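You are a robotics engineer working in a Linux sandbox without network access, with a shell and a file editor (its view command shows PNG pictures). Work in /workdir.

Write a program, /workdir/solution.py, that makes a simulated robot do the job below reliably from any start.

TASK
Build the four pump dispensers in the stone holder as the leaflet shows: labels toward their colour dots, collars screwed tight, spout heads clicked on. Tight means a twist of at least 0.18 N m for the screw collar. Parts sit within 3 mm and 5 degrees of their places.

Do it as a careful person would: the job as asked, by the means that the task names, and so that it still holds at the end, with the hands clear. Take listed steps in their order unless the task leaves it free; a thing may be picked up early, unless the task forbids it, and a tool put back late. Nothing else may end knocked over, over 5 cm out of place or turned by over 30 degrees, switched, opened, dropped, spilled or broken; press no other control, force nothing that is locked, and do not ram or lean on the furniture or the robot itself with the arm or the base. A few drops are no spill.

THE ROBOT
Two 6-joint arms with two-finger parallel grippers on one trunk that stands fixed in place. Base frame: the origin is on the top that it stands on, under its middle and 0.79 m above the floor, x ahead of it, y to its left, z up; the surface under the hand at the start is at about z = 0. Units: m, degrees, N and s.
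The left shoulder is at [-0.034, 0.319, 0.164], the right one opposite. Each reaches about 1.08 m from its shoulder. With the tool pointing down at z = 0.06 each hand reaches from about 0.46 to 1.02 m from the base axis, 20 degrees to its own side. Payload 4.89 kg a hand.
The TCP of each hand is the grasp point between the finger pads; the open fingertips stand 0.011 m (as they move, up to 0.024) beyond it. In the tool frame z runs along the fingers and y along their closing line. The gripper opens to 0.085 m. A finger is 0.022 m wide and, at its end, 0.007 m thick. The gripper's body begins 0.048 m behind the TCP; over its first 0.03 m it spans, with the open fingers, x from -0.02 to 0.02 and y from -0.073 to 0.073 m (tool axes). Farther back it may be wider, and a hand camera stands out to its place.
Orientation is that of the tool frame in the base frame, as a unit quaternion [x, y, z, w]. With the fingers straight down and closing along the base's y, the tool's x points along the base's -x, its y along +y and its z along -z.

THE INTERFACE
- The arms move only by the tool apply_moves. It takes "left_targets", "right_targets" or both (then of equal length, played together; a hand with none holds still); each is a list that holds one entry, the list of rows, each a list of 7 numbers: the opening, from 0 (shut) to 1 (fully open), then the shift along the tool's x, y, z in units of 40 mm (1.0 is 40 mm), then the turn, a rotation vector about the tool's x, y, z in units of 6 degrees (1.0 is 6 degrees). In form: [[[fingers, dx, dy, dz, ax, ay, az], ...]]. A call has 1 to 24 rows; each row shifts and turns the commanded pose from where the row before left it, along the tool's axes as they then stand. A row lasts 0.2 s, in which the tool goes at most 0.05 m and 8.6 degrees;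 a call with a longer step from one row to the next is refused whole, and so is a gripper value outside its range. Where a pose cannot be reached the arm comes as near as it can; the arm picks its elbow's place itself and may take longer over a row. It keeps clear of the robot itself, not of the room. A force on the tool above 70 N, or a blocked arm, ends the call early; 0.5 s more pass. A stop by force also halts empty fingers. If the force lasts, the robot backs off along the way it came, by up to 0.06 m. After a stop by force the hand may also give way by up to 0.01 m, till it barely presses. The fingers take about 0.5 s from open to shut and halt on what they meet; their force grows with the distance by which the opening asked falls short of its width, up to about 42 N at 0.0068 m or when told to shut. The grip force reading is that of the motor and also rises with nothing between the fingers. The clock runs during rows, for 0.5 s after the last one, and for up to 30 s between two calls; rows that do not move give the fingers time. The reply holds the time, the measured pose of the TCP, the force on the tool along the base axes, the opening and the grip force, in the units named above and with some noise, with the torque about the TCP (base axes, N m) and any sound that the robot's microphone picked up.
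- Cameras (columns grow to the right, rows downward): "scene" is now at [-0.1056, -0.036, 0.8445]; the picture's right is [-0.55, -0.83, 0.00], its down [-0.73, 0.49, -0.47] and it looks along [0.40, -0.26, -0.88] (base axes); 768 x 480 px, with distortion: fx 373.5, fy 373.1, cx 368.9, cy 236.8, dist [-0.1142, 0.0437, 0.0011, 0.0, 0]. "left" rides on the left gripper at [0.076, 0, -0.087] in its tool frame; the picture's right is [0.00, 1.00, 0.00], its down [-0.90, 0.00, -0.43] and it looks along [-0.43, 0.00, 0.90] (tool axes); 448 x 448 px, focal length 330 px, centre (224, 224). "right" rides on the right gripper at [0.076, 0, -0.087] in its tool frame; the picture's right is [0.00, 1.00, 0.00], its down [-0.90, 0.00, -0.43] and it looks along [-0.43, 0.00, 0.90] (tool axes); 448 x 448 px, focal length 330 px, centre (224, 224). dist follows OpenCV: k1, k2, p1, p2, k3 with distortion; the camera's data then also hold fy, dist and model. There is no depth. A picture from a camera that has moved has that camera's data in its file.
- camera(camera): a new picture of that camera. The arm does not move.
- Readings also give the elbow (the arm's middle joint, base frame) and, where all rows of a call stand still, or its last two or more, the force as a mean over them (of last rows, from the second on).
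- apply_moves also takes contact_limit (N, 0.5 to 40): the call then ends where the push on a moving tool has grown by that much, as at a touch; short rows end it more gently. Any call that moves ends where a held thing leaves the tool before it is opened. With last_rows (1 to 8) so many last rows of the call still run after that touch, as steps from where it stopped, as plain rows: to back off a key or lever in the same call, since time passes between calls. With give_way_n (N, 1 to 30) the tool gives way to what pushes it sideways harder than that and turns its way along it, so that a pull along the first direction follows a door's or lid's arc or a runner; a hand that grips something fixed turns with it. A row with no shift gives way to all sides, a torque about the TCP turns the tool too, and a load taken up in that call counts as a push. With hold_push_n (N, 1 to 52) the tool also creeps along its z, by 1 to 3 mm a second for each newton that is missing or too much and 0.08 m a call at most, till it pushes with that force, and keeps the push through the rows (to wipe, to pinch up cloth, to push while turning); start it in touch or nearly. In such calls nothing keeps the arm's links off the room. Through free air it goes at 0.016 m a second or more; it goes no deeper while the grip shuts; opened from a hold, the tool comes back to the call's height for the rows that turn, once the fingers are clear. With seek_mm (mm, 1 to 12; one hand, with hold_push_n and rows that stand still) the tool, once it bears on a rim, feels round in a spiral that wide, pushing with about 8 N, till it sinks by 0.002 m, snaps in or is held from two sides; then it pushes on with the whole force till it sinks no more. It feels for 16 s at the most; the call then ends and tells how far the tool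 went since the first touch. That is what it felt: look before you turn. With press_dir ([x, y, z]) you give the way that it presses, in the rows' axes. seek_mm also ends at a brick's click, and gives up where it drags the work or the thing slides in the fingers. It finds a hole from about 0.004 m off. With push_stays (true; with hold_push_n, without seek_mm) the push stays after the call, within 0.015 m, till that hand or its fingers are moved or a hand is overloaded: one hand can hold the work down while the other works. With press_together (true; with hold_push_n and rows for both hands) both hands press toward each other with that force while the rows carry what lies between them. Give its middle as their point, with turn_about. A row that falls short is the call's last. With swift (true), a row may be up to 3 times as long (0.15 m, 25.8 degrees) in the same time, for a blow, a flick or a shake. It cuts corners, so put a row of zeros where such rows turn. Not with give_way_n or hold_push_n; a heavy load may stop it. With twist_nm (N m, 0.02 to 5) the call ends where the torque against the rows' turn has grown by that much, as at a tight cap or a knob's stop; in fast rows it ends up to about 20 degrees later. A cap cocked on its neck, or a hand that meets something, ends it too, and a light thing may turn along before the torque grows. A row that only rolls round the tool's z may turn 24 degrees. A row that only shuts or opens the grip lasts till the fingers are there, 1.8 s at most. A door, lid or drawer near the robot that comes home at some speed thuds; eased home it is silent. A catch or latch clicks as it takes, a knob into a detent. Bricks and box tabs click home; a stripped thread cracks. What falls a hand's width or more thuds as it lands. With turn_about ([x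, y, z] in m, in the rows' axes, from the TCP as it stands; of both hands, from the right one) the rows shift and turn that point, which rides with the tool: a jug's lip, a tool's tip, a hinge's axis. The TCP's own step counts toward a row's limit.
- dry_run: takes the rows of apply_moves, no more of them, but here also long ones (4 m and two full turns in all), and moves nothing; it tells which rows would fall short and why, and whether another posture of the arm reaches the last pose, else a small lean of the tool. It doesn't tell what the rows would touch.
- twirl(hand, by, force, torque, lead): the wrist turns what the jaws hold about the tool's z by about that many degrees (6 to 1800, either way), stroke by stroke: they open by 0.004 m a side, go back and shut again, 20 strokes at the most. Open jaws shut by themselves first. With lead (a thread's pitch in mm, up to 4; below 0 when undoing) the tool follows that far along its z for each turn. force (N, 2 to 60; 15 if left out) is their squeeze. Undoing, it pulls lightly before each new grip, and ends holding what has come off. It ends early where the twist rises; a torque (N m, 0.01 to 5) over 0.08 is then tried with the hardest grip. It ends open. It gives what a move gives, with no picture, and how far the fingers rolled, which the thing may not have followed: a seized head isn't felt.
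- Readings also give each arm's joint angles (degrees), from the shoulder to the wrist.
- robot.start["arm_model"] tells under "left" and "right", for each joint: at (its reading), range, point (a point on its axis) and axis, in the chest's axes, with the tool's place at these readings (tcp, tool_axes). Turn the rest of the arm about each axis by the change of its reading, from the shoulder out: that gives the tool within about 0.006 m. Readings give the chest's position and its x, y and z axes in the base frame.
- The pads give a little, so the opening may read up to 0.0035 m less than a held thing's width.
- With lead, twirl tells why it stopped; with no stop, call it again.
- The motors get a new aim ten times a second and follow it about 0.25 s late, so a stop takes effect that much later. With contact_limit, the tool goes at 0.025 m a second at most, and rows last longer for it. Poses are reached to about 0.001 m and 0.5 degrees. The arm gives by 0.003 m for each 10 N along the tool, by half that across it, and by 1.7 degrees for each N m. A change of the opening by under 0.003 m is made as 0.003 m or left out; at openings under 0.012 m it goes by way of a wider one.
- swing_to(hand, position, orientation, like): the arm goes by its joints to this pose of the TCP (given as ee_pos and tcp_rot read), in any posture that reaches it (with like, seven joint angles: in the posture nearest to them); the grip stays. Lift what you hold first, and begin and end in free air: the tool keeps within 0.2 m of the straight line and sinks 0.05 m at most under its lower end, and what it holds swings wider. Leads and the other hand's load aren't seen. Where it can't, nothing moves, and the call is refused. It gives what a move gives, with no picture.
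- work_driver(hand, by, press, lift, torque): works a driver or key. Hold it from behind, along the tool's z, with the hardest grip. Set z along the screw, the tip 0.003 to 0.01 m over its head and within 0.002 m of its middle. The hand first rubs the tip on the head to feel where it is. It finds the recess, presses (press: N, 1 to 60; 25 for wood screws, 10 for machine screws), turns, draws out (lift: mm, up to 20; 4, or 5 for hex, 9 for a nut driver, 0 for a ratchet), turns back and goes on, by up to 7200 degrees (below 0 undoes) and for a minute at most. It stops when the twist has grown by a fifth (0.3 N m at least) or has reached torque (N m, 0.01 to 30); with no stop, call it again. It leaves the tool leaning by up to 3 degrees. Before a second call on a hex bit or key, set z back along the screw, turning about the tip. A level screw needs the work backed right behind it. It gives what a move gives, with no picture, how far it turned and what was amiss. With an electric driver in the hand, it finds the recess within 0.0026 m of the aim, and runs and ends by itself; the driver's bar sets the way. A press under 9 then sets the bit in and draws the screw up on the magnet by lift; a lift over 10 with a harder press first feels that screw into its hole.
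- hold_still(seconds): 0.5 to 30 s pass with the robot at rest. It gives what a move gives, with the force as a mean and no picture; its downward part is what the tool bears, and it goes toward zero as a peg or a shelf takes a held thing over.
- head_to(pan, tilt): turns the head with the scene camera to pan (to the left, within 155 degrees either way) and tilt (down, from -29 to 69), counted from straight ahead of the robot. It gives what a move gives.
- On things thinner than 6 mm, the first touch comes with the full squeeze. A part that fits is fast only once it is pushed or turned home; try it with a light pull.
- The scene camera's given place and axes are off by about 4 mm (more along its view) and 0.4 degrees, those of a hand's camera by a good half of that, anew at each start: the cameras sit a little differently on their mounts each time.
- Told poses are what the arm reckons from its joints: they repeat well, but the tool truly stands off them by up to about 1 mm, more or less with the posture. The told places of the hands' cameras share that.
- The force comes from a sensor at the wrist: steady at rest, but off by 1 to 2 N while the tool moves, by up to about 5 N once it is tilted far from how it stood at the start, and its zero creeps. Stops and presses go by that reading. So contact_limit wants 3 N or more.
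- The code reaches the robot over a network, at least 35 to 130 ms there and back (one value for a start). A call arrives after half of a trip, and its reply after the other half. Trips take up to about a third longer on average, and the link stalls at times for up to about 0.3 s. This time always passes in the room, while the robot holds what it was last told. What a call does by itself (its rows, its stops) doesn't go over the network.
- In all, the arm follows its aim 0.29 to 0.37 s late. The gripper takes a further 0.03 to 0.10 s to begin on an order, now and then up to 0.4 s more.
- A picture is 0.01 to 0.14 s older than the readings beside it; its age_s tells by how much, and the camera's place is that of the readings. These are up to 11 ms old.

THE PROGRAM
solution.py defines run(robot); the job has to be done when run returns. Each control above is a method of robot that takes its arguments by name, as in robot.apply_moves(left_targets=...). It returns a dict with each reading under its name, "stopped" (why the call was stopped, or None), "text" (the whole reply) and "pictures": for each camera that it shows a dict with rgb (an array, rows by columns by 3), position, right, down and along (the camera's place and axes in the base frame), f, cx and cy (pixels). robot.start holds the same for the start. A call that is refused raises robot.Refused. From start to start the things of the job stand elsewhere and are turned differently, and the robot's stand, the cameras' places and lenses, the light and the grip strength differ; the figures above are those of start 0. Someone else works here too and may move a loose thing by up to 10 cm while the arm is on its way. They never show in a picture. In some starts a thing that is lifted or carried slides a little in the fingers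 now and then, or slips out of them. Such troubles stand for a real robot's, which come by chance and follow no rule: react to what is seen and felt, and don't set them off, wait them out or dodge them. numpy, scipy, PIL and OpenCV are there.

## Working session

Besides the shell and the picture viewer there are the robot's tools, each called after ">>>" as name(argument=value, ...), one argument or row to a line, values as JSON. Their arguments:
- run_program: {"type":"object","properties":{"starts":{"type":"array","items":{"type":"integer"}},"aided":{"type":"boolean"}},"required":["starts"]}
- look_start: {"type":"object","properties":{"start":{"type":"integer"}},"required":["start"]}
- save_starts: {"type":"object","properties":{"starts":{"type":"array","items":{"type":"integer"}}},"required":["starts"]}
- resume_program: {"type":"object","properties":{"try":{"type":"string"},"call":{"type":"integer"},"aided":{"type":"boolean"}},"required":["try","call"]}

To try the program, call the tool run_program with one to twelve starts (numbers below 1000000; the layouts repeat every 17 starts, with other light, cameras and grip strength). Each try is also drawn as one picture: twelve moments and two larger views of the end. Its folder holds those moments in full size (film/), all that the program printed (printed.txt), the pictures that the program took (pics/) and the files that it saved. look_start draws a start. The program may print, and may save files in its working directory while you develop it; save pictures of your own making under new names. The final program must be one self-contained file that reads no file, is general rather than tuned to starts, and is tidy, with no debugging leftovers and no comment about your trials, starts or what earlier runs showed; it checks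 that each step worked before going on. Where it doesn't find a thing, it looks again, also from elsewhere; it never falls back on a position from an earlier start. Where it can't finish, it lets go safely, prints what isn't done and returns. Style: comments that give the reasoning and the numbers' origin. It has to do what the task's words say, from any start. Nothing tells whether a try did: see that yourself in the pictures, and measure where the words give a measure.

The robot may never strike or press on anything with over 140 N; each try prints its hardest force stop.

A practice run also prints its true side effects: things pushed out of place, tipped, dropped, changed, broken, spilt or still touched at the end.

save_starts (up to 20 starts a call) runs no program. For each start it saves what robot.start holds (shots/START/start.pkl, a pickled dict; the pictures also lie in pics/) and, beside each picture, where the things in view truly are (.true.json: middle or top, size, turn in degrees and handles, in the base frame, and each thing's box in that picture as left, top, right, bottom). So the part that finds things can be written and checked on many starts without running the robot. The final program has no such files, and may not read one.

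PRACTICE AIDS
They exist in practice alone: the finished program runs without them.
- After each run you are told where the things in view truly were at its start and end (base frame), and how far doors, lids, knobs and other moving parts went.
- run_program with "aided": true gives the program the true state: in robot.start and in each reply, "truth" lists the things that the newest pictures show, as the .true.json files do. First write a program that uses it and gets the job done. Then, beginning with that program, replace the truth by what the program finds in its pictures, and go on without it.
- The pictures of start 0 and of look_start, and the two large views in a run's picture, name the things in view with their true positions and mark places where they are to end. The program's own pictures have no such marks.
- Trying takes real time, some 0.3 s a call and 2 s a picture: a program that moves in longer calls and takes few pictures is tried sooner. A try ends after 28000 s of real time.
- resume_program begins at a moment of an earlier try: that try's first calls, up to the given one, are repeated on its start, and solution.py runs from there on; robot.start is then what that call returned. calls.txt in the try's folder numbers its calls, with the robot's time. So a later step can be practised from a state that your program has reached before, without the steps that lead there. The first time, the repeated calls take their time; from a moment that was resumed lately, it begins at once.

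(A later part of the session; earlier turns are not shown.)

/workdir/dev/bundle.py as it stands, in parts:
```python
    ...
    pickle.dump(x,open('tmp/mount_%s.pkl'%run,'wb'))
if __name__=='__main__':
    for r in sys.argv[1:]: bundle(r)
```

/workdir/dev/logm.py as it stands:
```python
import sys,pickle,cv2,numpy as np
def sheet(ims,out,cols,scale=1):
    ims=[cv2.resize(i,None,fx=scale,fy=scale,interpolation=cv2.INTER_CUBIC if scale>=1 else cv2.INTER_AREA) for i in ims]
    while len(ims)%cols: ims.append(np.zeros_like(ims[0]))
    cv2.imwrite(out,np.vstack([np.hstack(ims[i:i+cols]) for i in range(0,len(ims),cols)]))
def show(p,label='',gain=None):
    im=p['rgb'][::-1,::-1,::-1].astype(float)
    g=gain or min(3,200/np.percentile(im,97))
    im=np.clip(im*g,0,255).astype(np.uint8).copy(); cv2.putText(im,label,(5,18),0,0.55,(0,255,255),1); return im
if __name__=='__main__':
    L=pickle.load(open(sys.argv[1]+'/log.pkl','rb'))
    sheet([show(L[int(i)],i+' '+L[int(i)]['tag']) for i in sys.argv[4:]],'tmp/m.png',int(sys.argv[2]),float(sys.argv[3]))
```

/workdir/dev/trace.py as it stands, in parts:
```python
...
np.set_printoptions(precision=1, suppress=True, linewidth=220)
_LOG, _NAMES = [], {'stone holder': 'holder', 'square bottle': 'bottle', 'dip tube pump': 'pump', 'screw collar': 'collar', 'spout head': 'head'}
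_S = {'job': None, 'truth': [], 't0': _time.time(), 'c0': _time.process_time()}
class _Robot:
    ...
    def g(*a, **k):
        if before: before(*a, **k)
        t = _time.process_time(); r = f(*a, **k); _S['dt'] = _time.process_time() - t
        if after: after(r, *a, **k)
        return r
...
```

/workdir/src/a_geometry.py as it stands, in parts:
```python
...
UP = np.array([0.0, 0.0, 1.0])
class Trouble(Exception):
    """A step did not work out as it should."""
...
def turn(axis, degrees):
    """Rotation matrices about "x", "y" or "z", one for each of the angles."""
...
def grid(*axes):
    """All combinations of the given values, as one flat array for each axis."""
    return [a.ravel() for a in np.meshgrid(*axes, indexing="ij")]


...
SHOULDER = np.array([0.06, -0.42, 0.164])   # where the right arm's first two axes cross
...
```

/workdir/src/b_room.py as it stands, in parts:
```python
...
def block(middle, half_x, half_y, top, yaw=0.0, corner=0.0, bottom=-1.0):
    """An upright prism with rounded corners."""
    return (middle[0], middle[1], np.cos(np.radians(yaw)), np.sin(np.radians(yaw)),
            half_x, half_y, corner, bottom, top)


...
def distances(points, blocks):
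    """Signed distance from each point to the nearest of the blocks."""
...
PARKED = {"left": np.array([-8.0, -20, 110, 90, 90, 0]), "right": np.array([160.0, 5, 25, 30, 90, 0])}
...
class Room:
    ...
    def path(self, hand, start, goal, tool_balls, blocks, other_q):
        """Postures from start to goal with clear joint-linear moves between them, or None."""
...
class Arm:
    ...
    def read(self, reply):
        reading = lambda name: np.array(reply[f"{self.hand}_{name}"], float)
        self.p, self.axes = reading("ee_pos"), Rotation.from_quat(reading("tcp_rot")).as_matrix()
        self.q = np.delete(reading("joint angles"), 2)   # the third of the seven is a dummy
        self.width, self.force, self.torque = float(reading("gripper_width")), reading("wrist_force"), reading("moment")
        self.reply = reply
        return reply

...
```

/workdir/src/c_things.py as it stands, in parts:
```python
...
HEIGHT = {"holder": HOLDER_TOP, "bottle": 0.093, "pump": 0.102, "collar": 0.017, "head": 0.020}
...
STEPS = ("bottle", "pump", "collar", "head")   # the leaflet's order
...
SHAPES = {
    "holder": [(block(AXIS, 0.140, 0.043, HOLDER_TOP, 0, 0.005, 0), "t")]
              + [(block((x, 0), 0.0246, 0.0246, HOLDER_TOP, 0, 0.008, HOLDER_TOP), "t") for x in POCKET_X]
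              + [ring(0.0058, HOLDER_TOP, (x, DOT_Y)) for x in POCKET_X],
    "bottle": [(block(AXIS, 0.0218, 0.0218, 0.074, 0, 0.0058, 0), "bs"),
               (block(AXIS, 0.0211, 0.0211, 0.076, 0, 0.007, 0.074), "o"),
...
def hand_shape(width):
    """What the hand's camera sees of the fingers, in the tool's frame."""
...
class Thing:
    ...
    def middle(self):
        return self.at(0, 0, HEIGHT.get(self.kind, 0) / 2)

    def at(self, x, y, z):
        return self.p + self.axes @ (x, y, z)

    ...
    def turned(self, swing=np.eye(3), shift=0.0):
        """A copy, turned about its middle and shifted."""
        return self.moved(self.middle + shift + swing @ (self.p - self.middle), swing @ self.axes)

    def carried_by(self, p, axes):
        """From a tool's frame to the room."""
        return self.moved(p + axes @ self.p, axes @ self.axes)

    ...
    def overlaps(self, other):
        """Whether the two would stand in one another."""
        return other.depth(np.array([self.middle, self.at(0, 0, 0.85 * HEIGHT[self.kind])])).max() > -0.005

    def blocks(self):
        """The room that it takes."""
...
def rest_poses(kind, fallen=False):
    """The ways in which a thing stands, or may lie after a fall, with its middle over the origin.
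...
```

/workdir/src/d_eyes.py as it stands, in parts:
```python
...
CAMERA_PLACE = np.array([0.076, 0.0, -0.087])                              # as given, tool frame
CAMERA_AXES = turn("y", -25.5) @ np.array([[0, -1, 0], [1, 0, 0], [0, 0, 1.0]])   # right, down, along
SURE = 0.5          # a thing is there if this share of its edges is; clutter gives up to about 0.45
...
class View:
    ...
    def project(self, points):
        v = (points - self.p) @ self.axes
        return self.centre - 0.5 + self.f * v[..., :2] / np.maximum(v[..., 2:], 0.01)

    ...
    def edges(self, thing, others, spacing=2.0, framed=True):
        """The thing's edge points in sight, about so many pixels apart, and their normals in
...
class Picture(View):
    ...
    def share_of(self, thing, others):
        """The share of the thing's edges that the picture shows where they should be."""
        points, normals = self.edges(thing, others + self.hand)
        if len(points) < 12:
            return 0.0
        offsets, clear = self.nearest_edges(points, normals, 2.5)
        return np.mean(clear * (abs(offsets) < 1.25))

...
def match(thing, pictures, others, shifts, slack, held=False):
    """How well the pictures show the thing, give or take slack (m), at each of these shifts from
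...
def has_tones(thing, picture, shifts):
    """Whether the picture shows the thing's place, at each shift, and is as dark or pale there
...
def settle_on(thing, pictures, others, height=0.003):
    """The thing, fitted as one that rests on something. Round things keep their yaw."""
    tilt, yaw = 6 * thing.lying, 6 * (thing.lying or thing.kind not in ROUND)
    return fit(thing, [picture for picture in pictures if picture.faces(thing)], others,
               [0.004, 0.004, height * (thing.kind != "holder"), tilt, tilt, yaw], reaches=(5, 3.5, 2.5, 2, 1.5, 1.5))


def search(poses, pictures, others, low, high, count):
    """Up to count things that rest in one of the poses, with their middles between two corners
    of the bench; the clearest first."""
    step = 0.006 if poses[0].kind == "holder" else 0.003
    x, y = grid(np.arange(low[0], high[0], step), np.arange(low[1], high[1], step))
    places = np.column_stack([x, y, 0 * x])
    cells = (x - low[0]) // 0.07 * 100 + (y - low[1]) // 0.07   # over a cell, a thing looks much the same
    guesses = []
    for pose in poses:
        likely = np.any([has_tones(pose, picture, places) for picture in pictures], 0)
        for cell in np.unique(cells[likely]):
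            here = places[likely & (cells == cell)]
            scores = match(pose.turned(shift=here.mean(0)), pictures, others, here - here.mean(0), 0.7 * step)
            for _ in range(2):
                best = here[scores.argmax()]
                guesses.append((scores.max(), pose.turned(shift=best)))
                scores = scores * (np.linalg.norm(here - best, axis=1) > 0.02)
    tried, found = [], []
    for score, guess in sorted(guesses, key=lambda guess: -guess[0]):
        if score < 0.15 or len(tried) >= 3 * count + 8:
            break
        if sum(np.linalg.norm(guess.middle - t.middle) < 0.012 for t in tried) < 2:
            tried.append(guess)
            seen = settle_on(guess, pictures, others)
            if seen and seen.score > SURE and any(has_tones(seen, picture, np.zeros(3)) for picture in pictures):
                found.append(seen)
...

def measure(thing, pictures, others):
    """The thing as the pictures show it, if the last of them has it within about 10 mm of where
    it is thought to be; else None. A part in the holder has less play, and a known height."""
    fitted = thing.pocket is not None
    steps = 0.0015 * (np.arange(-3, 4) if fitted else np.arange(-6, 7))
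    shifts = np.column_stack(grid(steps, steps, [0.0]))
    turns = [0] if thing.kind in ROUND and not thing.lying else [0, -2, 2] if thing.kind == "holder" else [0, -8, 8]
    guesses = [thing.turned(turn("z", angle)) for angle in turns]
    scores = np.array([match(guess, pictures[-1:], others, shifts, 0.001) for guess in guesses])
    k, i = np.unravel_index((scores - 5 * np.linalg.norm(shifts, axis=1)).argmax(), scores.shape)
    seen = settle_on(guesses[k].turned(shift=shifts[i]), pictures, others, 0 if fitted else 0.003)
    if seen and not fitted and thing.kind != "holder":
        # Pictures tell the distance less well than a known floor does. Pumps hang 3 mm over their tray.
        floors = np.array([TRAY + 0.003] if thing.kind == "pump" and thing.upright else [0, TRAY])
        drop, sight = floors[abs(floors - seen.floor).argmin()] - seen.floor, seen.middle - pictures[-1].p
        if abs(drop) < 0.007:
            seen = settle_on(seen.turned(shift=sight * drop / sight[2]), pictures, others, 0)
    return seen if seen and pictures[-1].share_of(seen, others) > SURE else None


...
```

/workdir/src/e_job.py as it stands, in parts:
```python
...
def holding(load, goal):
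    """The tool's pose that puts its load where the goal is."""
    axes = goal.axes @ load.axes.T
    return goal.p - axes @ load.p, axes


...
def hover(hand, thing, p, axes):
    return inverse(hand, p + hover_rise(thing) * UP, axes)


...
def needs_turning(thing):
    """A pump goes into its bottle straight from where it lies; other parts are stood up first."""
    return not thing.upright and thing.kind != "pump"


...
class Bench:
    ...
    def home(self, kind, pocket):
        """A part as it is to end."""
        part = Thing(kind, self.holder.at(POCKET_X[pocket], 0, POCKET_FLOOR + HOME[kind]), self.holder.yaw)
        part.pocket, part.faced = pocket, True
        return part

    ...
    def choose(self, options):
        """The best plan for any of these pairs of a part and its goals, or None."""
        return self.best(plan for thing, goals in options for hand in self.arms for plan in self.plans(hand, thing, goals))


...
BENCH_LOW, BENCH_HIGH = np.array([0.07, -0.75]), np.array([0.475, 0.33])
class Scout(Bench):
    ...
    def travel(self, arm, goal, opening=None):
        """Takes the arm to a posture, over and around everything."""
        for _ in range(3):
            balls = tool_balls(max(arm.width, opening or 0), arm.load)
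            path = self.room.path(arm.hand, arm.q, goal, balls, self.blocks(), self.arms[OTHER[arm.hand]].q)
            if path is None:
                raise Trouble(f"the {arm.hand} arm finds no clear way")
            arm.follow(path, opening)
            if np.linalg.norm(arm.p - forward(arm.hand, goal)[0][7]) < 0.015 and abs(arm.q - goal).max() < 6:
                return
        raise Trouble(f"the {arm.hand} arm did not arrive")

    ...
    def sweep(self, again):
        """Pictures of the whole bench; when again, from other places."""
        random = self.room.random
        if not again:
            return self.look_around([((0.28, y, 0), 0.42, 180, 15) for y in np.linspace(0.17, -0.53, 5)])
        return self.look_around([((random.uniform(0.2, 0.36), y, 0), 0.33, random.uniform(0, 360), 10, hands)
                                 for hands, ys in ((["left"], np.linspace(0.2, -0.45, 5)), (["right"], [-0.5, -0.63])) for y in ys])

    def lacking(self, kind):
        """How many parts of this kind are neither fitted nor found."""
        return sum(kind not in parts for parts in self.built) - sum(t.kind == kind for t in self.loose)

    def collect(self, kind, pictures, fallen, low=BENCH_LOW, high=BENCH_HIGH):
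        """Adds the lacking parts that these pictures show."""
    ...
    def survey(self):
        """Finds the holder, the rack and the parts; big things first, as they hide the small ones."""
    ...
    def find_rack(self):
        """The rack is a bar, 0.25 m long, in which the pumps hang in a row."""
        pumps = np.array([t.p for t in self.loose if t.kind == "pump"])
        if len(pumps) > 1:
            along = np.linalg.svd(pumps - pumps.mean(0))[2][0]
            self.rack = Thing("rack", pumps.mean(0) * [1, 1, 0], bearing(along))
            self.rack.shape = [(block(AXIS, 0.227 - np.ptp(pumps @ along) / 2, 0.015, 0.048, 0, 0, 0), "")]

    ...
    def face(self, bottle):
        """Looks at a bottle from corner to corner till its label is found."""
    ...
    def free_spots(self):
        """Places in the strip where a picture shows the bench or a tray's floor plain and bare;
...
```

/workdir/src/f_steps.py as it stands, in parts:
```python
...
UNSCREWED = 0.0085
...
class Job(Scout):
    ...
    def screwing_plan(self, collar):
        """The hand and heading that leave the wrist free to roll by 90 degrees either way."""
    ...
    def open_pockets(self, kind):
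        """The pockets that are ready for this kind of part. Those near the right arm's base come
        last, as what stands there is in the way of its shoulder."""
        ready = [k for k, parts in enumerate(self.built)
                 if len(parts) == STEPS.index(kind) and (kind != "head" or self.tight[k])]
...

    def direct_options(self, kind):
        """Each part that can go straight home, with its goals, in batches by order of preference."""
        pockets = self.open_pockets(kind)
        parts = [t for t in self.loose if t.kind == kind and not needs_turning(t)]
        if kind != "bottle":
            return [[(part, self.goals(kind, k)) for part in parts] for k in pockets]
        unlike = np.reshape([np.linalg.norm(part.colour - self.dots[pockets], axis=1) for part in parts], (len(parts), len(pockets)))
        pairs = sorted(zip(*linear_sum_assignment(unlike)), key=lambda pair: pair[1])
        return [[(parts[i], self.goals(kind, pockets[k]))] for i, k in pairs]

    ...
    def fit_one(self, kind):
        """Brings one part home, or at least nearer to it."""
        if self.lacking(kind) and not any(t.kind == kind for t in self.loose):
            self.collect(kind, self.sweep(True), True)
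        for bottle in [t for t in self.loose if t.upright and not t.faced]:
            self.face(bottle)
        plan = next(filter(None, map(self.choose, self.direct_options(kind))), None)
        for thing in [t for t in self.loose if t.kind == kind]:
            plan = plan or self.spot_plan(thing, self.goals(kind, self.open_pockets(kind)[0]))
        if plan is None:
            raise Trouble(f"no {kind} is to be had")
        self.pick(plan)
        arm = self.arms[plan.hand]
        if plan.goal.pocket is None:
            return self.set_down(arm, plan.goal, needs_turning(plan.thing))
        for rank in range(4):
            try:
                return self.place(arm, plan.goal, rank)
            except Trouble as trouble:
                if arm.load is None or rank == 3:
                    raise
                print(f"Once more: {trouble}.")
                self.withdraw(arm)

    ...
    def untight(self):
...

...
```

```bash
cd /workdir; export OMP_NUM_THREADS=1 OPENBLAS_NUM_THREADS=1; cat > dev/v.py <<'E'
import sys,pickle,glob,time; sys.path.insert(0,'/workdir/dev')
from logm import sheet
for f in sorted(glob.glob('/workdir/src/[a-f]_*.py')): exec(compile(open(f).read(),f,'exec'))
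np.set_printoptions(precision=2,suppress=True,linewidth=200)
NAMES = {'stone holder':'holder','square bottle':'bottle','dip tube pump':'pump','screw collar':'collar','spout head':'head'}
def truth(d):
    out=[]
    for t in d['truth']:
        if t['name'] in NAMES and t['tilt']<8:
            k=NAMES[t['name']]; th=Thing(k,np.array(t['centre'])-HEIGHT[k]/2*UP,t['yaw'])
            if k=='head': th.p=th.at(0,0.010,0)
            out.append(th)
    return out
def thing_of(s):
    t=Thing(s['kind'],s['p'],axes=s['axes']); t.pocket=s['pocket']; t.shape=s['shape'] if s['kind']=='rack' else SHAPES[s['kind']][-len(s['shape']):]; return t
def things(d): return [thing_of(s) for s in d['things']]
def mkpic(d,mount=None):
    place,cax=mount or d.get('mount') or (CAMERA_PLACE,CAMERA_AXES)
    A=np.array([d['right'],d['down'],d['along']]).T@CAMERA_AXES.T
    A=Rotation.from_matrix(A).as_matrix()
    h=Thing('hand',d['tcp'],axes=A); h.shape=hand_shape(d['width']); H=[h]
    if isinstance(d.get('load'),dict): H.append(thing_of(d['load']).carried_by(h.p,A))
    pic=Picture(d,d['tcp']+A@place,A@cax,H); pic.tool=(d['tcp'],A); return pic
def overlay(pic,items,centre=None,w=120,out=480,gain=None,others=[]):
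    if centre is None: c=np.array([224,224]); w=448
    else: c=pic.project(centre)
    s=out/w; M=np.array([[-s,0,out/2+s*c[0]],[0,-s,out/2+s*c[1]]])
    im=cv2.warpAffine(pic.rgb,M,(out,out),flags=cv2.INTER_CUBIC)[...,::-1]
    im=np.clip(im*(gain or min(3,220/max(np.percentile(im,97),1))),0,255).astype(np.uint8).copy()
    for th,col in items:
        P,N=pic.edges(th,[t for t in pic.hand if t.kind!=th.kind]+others,2.0)
        for q in pic.project(P)@M[:,:2].T+M[:,2]: cv2.circle(im,tuple(np.round(q*8).astype(int)),8,col,-1,cv2.LINE_AA,3)
    return im
def load(r): return pickle.load(open('/workdir/runs/%s/log.pkl'%r,'rb'))
E
python3 dev/logm.py runs/019_start14 4 0.9 0 1 2 3 4 7 8 9
cat > tmp/z.py <<'E'
import sys; sys.path.insert(0,'dev')
from v import *
for r in ('019_start7','019_start14'):
    L=load(r); P=[mkpic(d) for d in L[:5]]; S=pickle.load(open('runs/%s/survey.pkl'%r,'rb')); T=truth(S)
    for t in T:
        if t.kind in('head','bottle'):
            O=[o for o in T if o is not t]
            s=settle_on(t,P,O)
            print(r,t.kind,t.p,[bool(has_tones(t,p,np.zeros(3))) for p in P],'match %.2f'%match(t,P,O,np.zeros((1,3)),0.0021)[0],'fit %.2f'%s.score,[round(p.share_of(t,O),2) for p in P])
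E
python3 tmp/z.py
```

```text
019_start7 bottle [ 0.42 -0.02  0.01] [True, True, False, False, False] match 0.80 fit 0.61 [np.float64(0.52), np.float64(0.76), np.float64(0.47), np.float64(1.0), 0.0]
019_start7 bottle [0.34 0.06 0.01] [True, True, True, False, False] match 0.89 fit 0.83 [np.float64(0.81), np.float64(0.8), np.float64(0.8), 0.0, 0.0]
019_start7 bottle [0.42 0.06 0.01] [True, True, True, False, False] match 0.86 fit 0.72 [np.float64(0.6), np.float64(0.73), np.float64(0.65), 0.0, 0.0]
019_start7 bottle [ 0.34 -0.02  0.01] [True, True, True, False, False] match 0.86 fit 0.77 [np.float64(0.72), np.float64(0.75), np.float64(0.75), 0.0, 0.0]
019_start7 head [0.27 0.09 0.01] [True, True, True, False, False] match 0.79 fit 0.89 [np.float64(0.93), np.float64(0.86), np.float64(0.85), 0.0, 0.0]
019_start7 head [ 0.21 -0.13  0.  ] [False, True, True, True, False] match 0.88 fit 0.87 [0.0, np.float64(0.92), np.float64(0.8), np.float64(0.87), 0.0]
019_start7 head [0.19 0.04 0.01] [True, True, True, False, False] match 0.82 fit 0.83 [np.float64(0.67), np.float64(0.76), np.float64(0.91), 0.0, 0.0]
019_start7 head [ 0.27 -0.02  0.01] [True, True, True, False, False] match 0.82 fit 0.85 [np.float64(0.85), np.float64(0.84), np.float64(0.89), 0.0, 0.0]
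019_start14 bottle [ 0.42 -0.07  0.01] [True, True, True, False, False] match 0.85 fit 0.78 [np.float64(0.67), np.float64(0.7), np.float64(0.72), np.float64(0.45), 0.0]
019_start14 bottle [0.34 0.   0.01] [True, True, True, False, False] match 0.91 fit 0.86 [np.float64(0.73), np.float64(0.55), np.float64(0.79), 0.0, 0.0]
019_start14 bottle [0.42 0.   0.01] [False, True, False, False, False] match 0.72 fit 0.42 [np.float64(0.17), np.float64(0.66), np.float64(0.31), 0.0, 0.0]
019_start14 bottle [ 0.34 -0.07  0.01] [False, True, True, False, False] match 0.83 fit 0.73 [np.float64(0.55), np.float64(0.61), np.float64(0.64), np.float64(0.49), 0.0]
019_start14 head [0.27 0.03 0.01] [True, True, True, False, False] match 0.81 fit 0.79 [np.float64(0.87), np.float64(0.51), np.float64(0.68), 0.0, 0.0]
019_start14 head [ 0.28 -0.07  0.01] [True, True, True, False, False] match 0.75 fit 0.80 [np.float64(0.58), np.float64(0.44), np.float64(0.65), 0.0, 0.0]
019_start14 head [0.18 0.07 0.  ] [True, True, False, False, False] match 0.86 fit 0.86 [np.float64(0.92), np.float64(0.79), 0.0, 0.0, 0.0]
019_start14 head [ 0.22 -0.05  0.01] [True, True, True, False, False] match 0.79 fit 0.81 [np.float64(0.88), np.float64(0.76), np.float64(0.72), 0.0, 0.0]
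```

View /workdir/tmp/m.png

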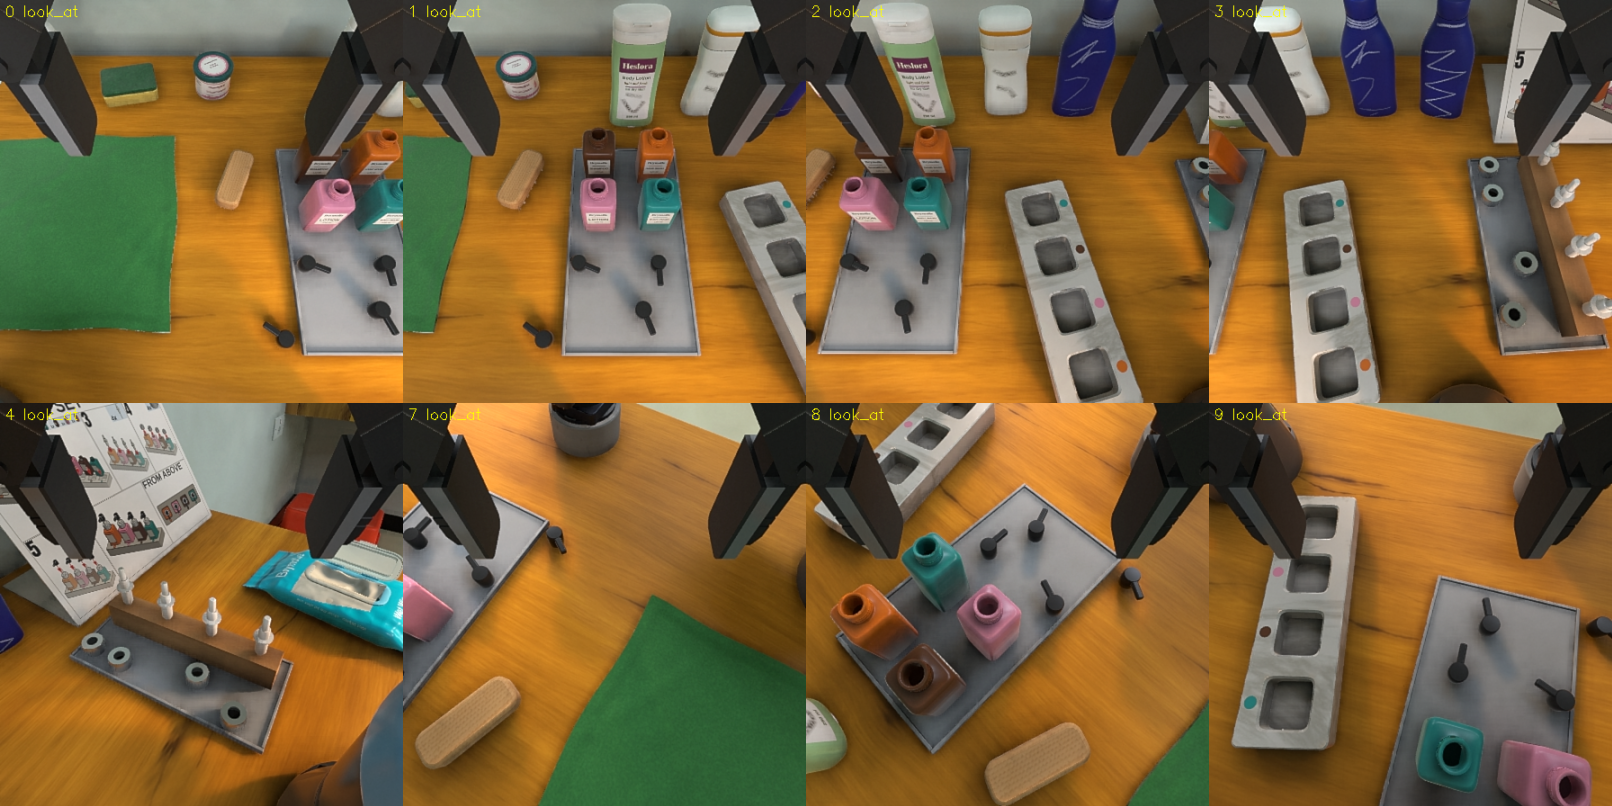

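```bash
cd /workdir; export OMP_NUM_THREADS=1 OPENBLAS_NUM_THREADS=1; cat > tmp/z.py <<'E'
import sys; sys.path.insert(0,'dev')
from v import *
import v
L=load('019_start14'); P=[mkpic(d) for d in L[:5]]; O=[t for t in things(L[5]) if t.kind!='head']
so=v.settle_on
def spy(g,P,O,*a):
    s=so(g,P,O,*a); print(g.p*1e3,round(g.yaw),'%.2f'%match(g,P,O,np.zeros((1,3)),0.0021)[0],s and (s.p*1e3,round(s.score,2))); return s
v.settle_on=spy
print([t.p for t in search(rest_poses('head'),P,O,BENCH_LOW,BENCH_HIGH,4)])
E
python3 tmp/z.py
```

```text
[ 178. -558.    3.] 80 0.09 (array([ 179.5 , -558.88,    3.32]), np.float64(0.31))
[ 178. -558.    3.] 90 0.14 (array([ 179.52, -558.92,    3.32]), np.float64(0.34))
[ 340. -264.    3.] 120 0.83 None
[ 352. -261.    3.] 150 0.80 None
[ 151. -288.    3.] 110 0.00 None
[ 352. -261.    3.] -110 0.89 None
[ 193. -543.    3.] 90 0.50 (array([ 193.21, -543.26,    3.35]), np.float64(0.48))
[ 193. -543.    3.] 80 0.43 (array([ 193.03, -543.29,    3.45]), np.float64(0.43))
[ 292. -270.    3.] 120 0.00 None
[ 181. -543.    3.] 110 0.30 (array([ 181.88, -541.8 ,    3.27]), np.float64(0.3))
[ 178. -546.    3.] 100 0.25 (array([ 178.55, -545.06,    2.37]), np.float64(0.39))
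[421. -57.   3.] -110 0.09 (array([420.36, -60.24,   3.69]), np.float64(0.23))
[ 232. -267.    3.] -100 0.00 None
[184.  66.   3.] 150 0.85 (array([184.88,  67.5 ,  -0.23]), np.float64(0.86))
[184.  69.   3.] 140 0.82 (array([184.8 ,  67.53,  -0.25]), np.float64(0.86))
[451. -75.   3.] -110 0.53 None
[472. -54.   3.] -170 0.23 (array([475.71, -50.64,   1.33]), np.float64(0.27))
[ 235. -267.    3.] -90 0.00 None
[ 178. -573.    3.] -170 0.58 (array([ 180.04, -572.78,    3.44]), np.float64(0.5))
[430. -63.   3.] 140 0.30 (array([428.43, -61.58,   1.84]), np.float64(0.27))
[array([ 0.18,  0.07, -0.  ])]
```

```bash
cd /workdir; export OMP_NUM_THREADS=1 OPENBLAS_NUM_THREADS=1; python3 - <<'E'
def sub(path, a, b):
    s=open(path).read(); assert s.count(a)==1, (path,a); open(path,'w').write(s.replace(a,b))
D='/workdir/src/d_eyes.py'
sub(D,'''    places = np.column_stack([x, y, 0 * x])
    cells = (x - low[0]) // 0.07 * 100 + (y - low[1]) // 0.07   # over a cell, a thing looks much the same
''','''    places = np.column_stack([x, y, 0 * x])
    places = places[distances(places + 0.012 * UP, [b for other in others for b in other.blocks()]) > 0.003]
    cells = (places[:, :2] - low) // 0.09 @ [100, 1]   # over a cell, a thing looks much the same
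''')
sub(D,'pictures, others, here - here.mean(0), 0.7 * step)','pictures, [], here - here.mean(0), 0.7 * step)')
sub(D,'for _ in range(2):\n                best = here','for _ in range(3):\n                best = here')
E
cat > tmp/z.py <<'E'
import sys; sys.path.insert(0,'dev')
from v import *
for r in sys.argv[1:]:
    L=load(r); P=[mkpic(d) for d in L[:5]]; T=truth(pickle.load(open('runs/%s/survey.pkl'%r,'rb'))); O=[t for t in things(L[5]) if t.kind=='rack']
    for kind in ('holder',)+STEPS:
        t0=time.time(); F=search(rest_poses(kind),P,O if kind in STEPS[2:] else O[1:],BENCH_LOW,BENCH_HIGH,1+1 if kind=='holder' else 4+2); s=''
        for f in F:
            t=min([t for t in T if t.kind==kind],key=lambda t:np.linalg.norm(t.p-f.p)); e=np.linalg.norm(f.p-t.p)*1e3
            s+=' %.2f'%f.score+('(%.0f)'%e if e<10 else '(FALSE %s)'%f.p)
        print(r,kind,'%.0fs'%(time.time()-t0),s,'' if len(F)>=(1 if kind=='holder' else 4) else 'MISSING'); O+=F[:1 if kind=='holder' else 4]
E
cp tmp/z.py tmp/t_search.py; python3 tmp/z.py 019_start7 & python3 tmp/z.py 019_start14; wait
```

```text
019_start14 holder 18s  0.66(1) 
019_start14 bottle 18s  0.85(2) 0.74(2) 0.73(2) MISSING
019_start14 pump 4s  0.86(2) 0.86(2) 0.84(2) 0.66(2) 
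019_start14 collar 4s  0.85(2) 0.83(3) 0.78(2) 0.72(2) 
019_start14 head 25s  0.86(1) 0.82(2) 0.81(1) 0.79(1) 
019_start7 holder 19s  0.72(1) 
019_start7 bottle 19s  0.82(1) 0.77(1) 0.69(2) MISSING
019_start7 pump 4s  0.87(2) 0.85(2) 0.84(2) 0.67(3) 
019_start7 collar 5s  0.84(1) 0.84(2) 0.83(2) 0.80(1) 
019_start7 head 26s  0.89(1) 0.87(1) 0.85(0) 0.84(1) 0.60(FALSE [ 0.35 -0.53  0.  ]) 
```

```bash
cd /workdir; export OMP_NUM_THREADS=1 OPENBLAS_NUM_THREADS=1; python3 - <<'E'
def sub(path, a, b):
    s=open(path).read(); assert s.count(a)==1, (path,a); open(path,'w').write(s.replace(a,b))
D='/workdir/src/d_eyes.py'
s=open(D).read()
i=s.index('    tried, found = [], []'); j=s.index('def measure(')
s=s[:i]+'''    tried = []
    for score, guess in sorted(guesses, key=lambda guess: -guess[0]):
        if score > 0.15 and len(tried) < 4 * count + 8 and sum(np.linalg.norm(guess.middle - t.middle) < 0.012 for t in tried) < 2:
            tried.append(guess)
    found = []
    for thing in sorted(filter(None, (settle_on(guess, pictures, others) for guess in tried)), key=lambda t: -t.score):
        if len(found) < count and not any(thing.overlaps(t) for t in others + found):
            thing = settle_on(thing, pictures, others + found)   # those found so far may hide some of it
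            if thing and thing.score > SURE and any(has_tones(thing, picture, np.zeros(3)) for picture in pictures):
                found.append(thing)
    return found


'''+s[j:]
open(D,'w').write(s)
E
python3 tmp/z.py 019_start7 & python3 tmp/z.py 019_start14; wait
```

```text
019_start14 holder 18s  0.66(1) 
019_start14 bottle 19s  0.86(2) 0.74(2) 0.74(2) MISSING
019_start14 pump 8s  0.85(2) 0.84(2) 0.84(2) 0.64(2) 
019_start14 collar 7s  0.85(2) 0.82(2) 0.78(2) 0.73(1) 
019_start14 head 27s  0.86(1) 0.81(2) 0.81(1) 0.79(1) 0.50(FALSE [ 0.18 -0.57  0.  ]) 
019_start7 holder 19s  0.72(1) 
019_start7 bottle 22s  0.82(1) 0.77(1) 0.73(2) 0.60(2) 
019_start7 pump 8s  0.86(3) 0.84(2) 0.84(3) 0.66(4) 
019_start7 collar 7s  0.85(2) 0.83(2) 0.83(3) 0.80(1) 
019_start7 head 28s  0.90(1) 0.87(1) 0.85(0) 0.83(1) 0.61(FALSE [ 0.35 -0.53  0.  ]) 
```

```bash
cd /workdir; export OMP_NUM_THREADS=1 OPENBLAS_NUM_THREADS=1; cat > dev/sim.py <<'E'
import sys; sys.path.insert(0,'/workdir/dev')
from v import *
import v
class FakeRobot:
    start=pickle.load(open('/workdir/shots/12/start.pkl','rb'))
v.Camera=lambda arm: None
def layout(rng):
    dy=rng.choice([0.1,0.05,0,-0.05,-0.1]); T=[]
    while True:
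        H=Thing('holder',[rng.uniform(0.245,0.34),rng.uniform(-0.31,-0.155)+dy,0],rng.choice([0,180,90,-90])+rng.normal(0,12))
        pts=np.array([H.at(x,y,0) for x in np.linspace(-.14,.14,9) for y in (-.043,.043)])
        if pts[:,1].min()>-0.40+dy and pts[:,1].max()<-0.06+dy and np.hypot(pts[:,0]-0.06,pts[:,1]+0.42).min()>0.12 and pts[:,0].max()<0.475: break
    for x in (0.206,0.272,0.338,0.404): T.append(Thing('pump',[x,-0.493+dy,0.009]))
    rack=[block((0.305,-0.493+dy),0.125,0.016,0.049)]
    def free(p,r): return distances(np.array([[p[0],p[1],0.01]]),rack+H.blocks()+[b for t in T for b in t.blocks()])[0]>r and np.hypot(p[0]-0.06,p[1]+0.42)>0.125
    def put(kind,f,r,yaw):
        while True:
            p=f()
            if free(p,r): T.append(Thing(kind,p,yaw)); return
    for x,y in ((0.42,-0.021),(0.42,0.057),(0.343,-0.021),(0.343,0.057)):
        if rng.random()<0.75 and free((x,y+dy),0.04): T.append(Thing('bottle',[x,y+dy,0.006],-90))
        else: put('bottle',lambda:[rng.uniform(.24,.435),rng.uniform(-0.03,0.12)+dy,0.006],0.045,rng.uniform(0,360))
    for i in range(4):
        if rng.random()<0.6: put('collar',lambda:[rng.uniform(.18,.425),-0.435+dy+rng.uniform(-.015,.015),0.006],0.026,0)
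        else: put('collar',lambda:[rng.uniform(.14,.435),rng.choice([rng.uniform(-0.59,-0.525),rng.uniform(-0.39,-0.37)],p=[.8,.2])+dy,0.0],0.026,0)
        put('head',lambda:[rng.uniform(.16,.32),rng.uniform(-0.3,0.12)+dy,0.0],0.04,rng.uniform(0,360))
    return H,T
def make(name):
    job=Job(FakeRobot)
    if name.isdigit(): job.holder,job.loose=layout(np.random.default_rng(int(name)))
    else:
        T=[]
        for d in load(name):
            if d['tag']!='look_at': break
            T+=[t for t in truth(d) if not any(np.linalg.norm(t.p-o.p)<0.005 for o in T)]
        job.holder=[t for t in T if t.kind=='holder'][0]; job.loose=[t for t in T if t.kind!='holder']
    job.find_rack()
    for h in job.arms: job.arms[h].q=PARKED[h].copy()
    job.dots=np.eye(4)
    for t,c in zip([t for t in job.loose if t.kind=='bottle'],np.random.default_rng(1).permutation(4)): t.colour=job.dots[c]; t.faced=True
    across=[t.p[1] for t in job.things() if t.kind in ("bottle","pump","holder")]; job.strip=min(across),max(across)+0.02
    def spots():
        x,y=grid(np.arange(0.16,0.42,0.015),np.arange(*job.strip,0.015)); S=np.column_stack([x,y,0*x+0.003]); room=distances(S,job.blocks()); C=[]
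        for i in np.argsort(-np.minimum(room,0.1)):
            if room[i]>0.045 and abs(S[i,1]-(0.6*job.strip[1]+0.4*job.strip[0]))<0.25 and all(np.linalg.norm(S[i]-s)>0.035 for s in C): C.append(S[i])
        return C
    job.free_spots=spots
    out=job.out=[]
    def go(plan):
        if plan.hand!=job.hand: job.arms[job.hand].q=PARKED[job.hand].copy()
        job.hand=plan.hand; job.arms[plan.hand].q=hover(plan.hand,plan.goal,*holding(plan.load,plan.goal))
    def pick(plan):
        job.loose.remove(plan.thing); go(plan); out.append(plan.hand[0].upper()+('%.0f'%plan.lean if plan.lean else ''))
    def place(arm,goal,rank):
        goal.p[2]+=UNSCREWED*(goal.kind=='collar'); job.built[goal.pocket][goal.kind]=goal
    def set_down(arm,goal,turning=False):
        out[-1]+='(spot %s)'%goal.p[:2]
        job.loose.append(Thing(goal.kind,np.append(goal.middle[:2],0.003),goal.direction) if turning else goal)
    def tighten(k):
        plan=job.screwing_plan(job.built[k]['collar']); job.tight[k]=True; job.built[k]['collar'].p[2]-=UNSCREWED
        if plan: go(plan)
        out.append('s%s%.0f'%(plan.hand[0],plan.cost) if plan else 'FAIL-screw')
    job.pick,job.place,job.set_down,job.tighten=pick,place,set_down,tighten
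    return job
def simulate(name):
    job=make(name); t0=time.time()
    near=min(np.hypot(*(job.home('bottle',k).p-SHOULDER)[:2]) for k in range(4))
    for kind in STEPS:
        for n in range(10):
            if not job.open_pockets(kind): break
            try: job.fit_one(kind)
            except Trouble as t:
                job.out.append('FAIL-%s%s'%(kind,[np.round(t.p[:2],2).tolist() for t in job.loose if t.kind==kind]))
                job.loose=[t for t in job.loose if t.kind!=kind]
                for k in job.open_pockets(kind): job.built[k][kind]=job.home(kind,k)
        while job.untight(): job.tighten(job.untight()[0])
        job.out.append('|')
    print(name,'rack %.2f near %.3f'%(job.rack.p[1],near),' '.join(job.out),'%.0fs'%(time.time()-t0),flush=True)
if __name__=='__main__':
    for s in sys.argv[1:]: simulate(s)
E
timeout 550 python3 dev/sim.py 019_start7 0 1 2 3 4 5 6 & timeout 550 python3 dev/sim.py 019_start14 7 8 9 10 11 12 13; wait
```

```text
019_start14 rack -0.55 near 0.172 L L L L | L35 L35 L45 L35 | L15 L25 L25 L25 sl6 sl1 sl1 sl1 | L L L L | 76s
019_start7 rack -0.49 near 0.187 L L L L | R15 R25 L25 L35 | L L15 L25 FAIL-collar[[0.34, -0.55]] sl4 sl1 sl1 sl2 | L L L L | 115s
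7 rack -0.59 near 0.175 L L L L | R15 R25 L45 FAIL-pump[[0.21, -0.59]] | R R15 R35 L35 sl9 sl1 sl1 sl4 | L L L L | 241s
8 rack -0.54 near 0.287 L L L R | R R R R15 | R R R25 R25 sr3 sr1 sr1 sr1 | R R L L | 27s
9 rack -0.49 near 0.248 L L L L | R R R15 R25 | R R15 R15 R35 sr5 sr2 sr2 sr2 | R R R R | 28s
10 rack -0.54 near 0.203 L L L L15 | R R R R15 | R R R15 L25 sl8 sl2 sl2 sl2 | L L L L15 | 27s
11 rack -0.39 near 0.340 L L L L | L R R R25 | R L L L sl0 sl1 sl1 sl1 | L L L L | 32s
12 rack -0.54 near 0.221 L L L L | R R R R15 | R R R15 R25 sr2 sr1 sr2 sr1 | R R L25 L25(spot [0.41 0.03]) L | 30s
```

```bash
cd /workdir; export OMP_NUM_THREADS=1 OPENBLAS_NUM_THREADS=1; python3 - <<'E'
F='/workdir/src/f_steps.py'
s=open(F).read()
i=s.index('    def direct_options(self, kind):'); j=s.index('        self.pick(plan)\n        arm = self.arms[plan.hand]')
s=s[:i]+'''    def direct_plan(self, parts):
        """A plan that takes one of these parts, all of a kind, straight home; or None."""
        parts = [part for part in parts if not needs_turning(part)]
        if not parts:
            return None
        kind, pockets = parts[0].kind, self.open_pockets(parts[0].kind)
        choices = [(parts, k) for k in pockets]
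        if kind == "bottle":   # each to the dot of its colour
            unlike = np.linalg.norm(self.dots[pockets, None] - [part.colour for part in parts], axis=-1)
            choices = [([parts[i]], pockets[k]) for k, i in zip(*linear_sum_assignment(unlike))]
        plans = (self.choose([(part, self.goals(kind, k)) for part in parts]) for parts, k in choices)
        return next(filter(None, plans), None)

    def spot_plan(self, thing):
        """A plan that takes a part to a free spot: to be stood up there, or to be taken on from
        there by either hand. An upright pump can't stand anywhere."""
        if thing.kind == "pump" and thing.upright:
            return None
        goals = self.goals(thing.kind, (self.open_pockets(thing.kind) or [1])[0])
        for spot in self.free_spots()[:8]:
            there = thing.turned(shift=spot - np.append(thing.middle[:2], thing.floor))
            there.barred = ()
            poses = [there.turned(turn("z", yaw)) for yaw in range(0, 360, 15)]
            if not needs_turning(thing):
                self.loose.remove(thing)
                onward = lambda pose: self.choose([(pose, goals)])
                poses = poses * bool(onward(there)) if thing.upright else list(filter(onward, poses[::3]))
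                self.loose.append(thing)
            plan = poses and self.choose([(thing, poses)])
            if plan:
                return plan
        return None

    def cut_off(self, goal):
        """The parts for later steps that no hand could fetch once this goal stands: the right
        arm's shoulder housing sweeps 0.2 m around its base, lower than a bottle's top."""
        if np.linalg.norm((goal.p - SHOULDER)[:2]) > 0.23:
            return []
        self.built[goal.pocket][goal.kind] = goal
        parts = [t for t in self.loose if t.kind in STEPS[STEPS.index(goal.kind) + 1:] and not self.choose([(t, [t])])]
        del self.built[goal.pocket][goal.kind]
        return parts

    def next_plan(self, kind):
        parts = [t for t in self.loose if t.kind == kind]
        plan = self.direct_plan(parts)
        if plan:
            early = (self.spot_plan(part) or self.direct_plan([part]) for part in self.cut_off(plan.goal))
            return next(filter(None, early), plan)
        return next(filter(None, map(self.spot_plan, parts)), None)

    def fit_one(self, kind):
        """Brings one part home, or at least nearer to it."""
        if self.lacking(kind) and not any(t.kind == kind for t in self.loose):
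            self.collect(kind, self.sweep(True), True)
        for bottle in [t for t in self.loose if t.upright and not t.faced]:
            self.face(bottle)
        plan = self.next_plan(kind)
        if plan is None:
            raise Trouble(f"no {kind} is to be had")
'''+s[j:]
open(F,'w').write(s)
E
timeout 570 python3 dev/sim.py 019_start7 0 1 2 3 4 5 6 & timeout 570 python3 dev/sim.py 019_start14 7 13 14 15 16 17 18; wait
```

```text
019_start7 rack -0.49 near 0.187 L L L R(spot [ 0.38 -0.15]) L | R15 R25 L25 L35 | L L L15 L25 sl4 sl1 sl1 sl2 | L L L L | 118s
019_start14 rack -0.55 near 0.172 L L L L | L35 L35 L45 L35 | L15 L25 L25 L25 sl6 sl1 sl1 sl1 | L L L L | 148s
7 rack -0.59 near 0.175 L L L R L | R15 R25 L45 | R R15 R35 L35 sl9 sl1 sl1 sl4 | L L L L | 84s
0 rack -0.59 near 0.181 L L L R R R(spot [ 0.16 -0.11]) R(spot [ 0.41 -0.41]) L | L45 L45 | L L15 L15 L35 sl7 sl1 sl1 sl1 | L L L15 L25 | 267s
1 rack -0.49 near 0.199 L L L L | R R15 R15 R25 | R15 R25 R25 R35 sr3 sr1 sr1 sl29 | L L L L | 34s
13 rack -0.59 near 0.182 L L L R R R(spot [ 0.41 -0.01]) R(spot [ 0.41 -0.13]) L | L45 L45 | L L L25 L35 sl3 sl2 sl2 sl3 | L L L L | 207s
2 rack -0.59 near 0.224 L L L L | R R R R | R R R R35 sr4 sr1 sr1 sr1 | R R R L25 | 37s
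14 rack -0.39 near 0.285 L L L L | L R R R25 | R R L R35 sr3 sr1 sr1 sr2 | R R R L15 | 24s
15 rack -0.59 near 0.270 L L L R | R R R R | R R15 R35 R25 sr3 sr1 sr1 sr2 | R R L R25 | 24s
```

```bash
cd /workdir; ls; wc -l src/* dev/*; cat dev/mk.sh
```

```text
__pycache__
dev
pics
runs
shots
solution.py
src
src_v1
src_v2
start0
tmp
   156 src/a_geometry.py
   227 src/b_room.py
   181 src/c_things.py
   392 src/d_eyes.py
   360 src/e_job.py
   370 src/f_steps.py
    43 dev/bundle.py
    49 dev/d_aided.py
    41 dev/e1.py
    44 dev/e10.py
    23 dev/e2.py
    41 dev/e3.py
    14 dev/e4.py
    35 dev/e5.py
    22 dev/e6.py
    26 dev/e7.py
    25 dev/e8.py
    27 dev/e9.py
     6 dev/ecommon.py
    86 dev/kin.py
    15 dev/layouts.py
    12 dev/logm.py
     3 dev/mk.sh
     1 dev/mk_aided.sh
    13 dev/mont.py
    80 dev/sim.py
    29 dev/t2.py
    15 dev/t3.py
    11 dev/t4.py
    33 dev/t5.py
    10 dev/t6.py
    12 dev/t_kin.py
    67 dev/trace.py
    35 dev/tune.py
    46 dev/tune2.py
    34 dev/v.py
    31 dev/vis.py
    36 dev/x1.py
    14 dev/x_survey.py
  2665 total
#!/bin/bash
# mk.sh [extra files]: builds solution.py from src plus the given development files
cd /workdir; cat src/[a-f]_*.py "$@" > solution.py; python3 -m py_compile solution.py && echo built
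```

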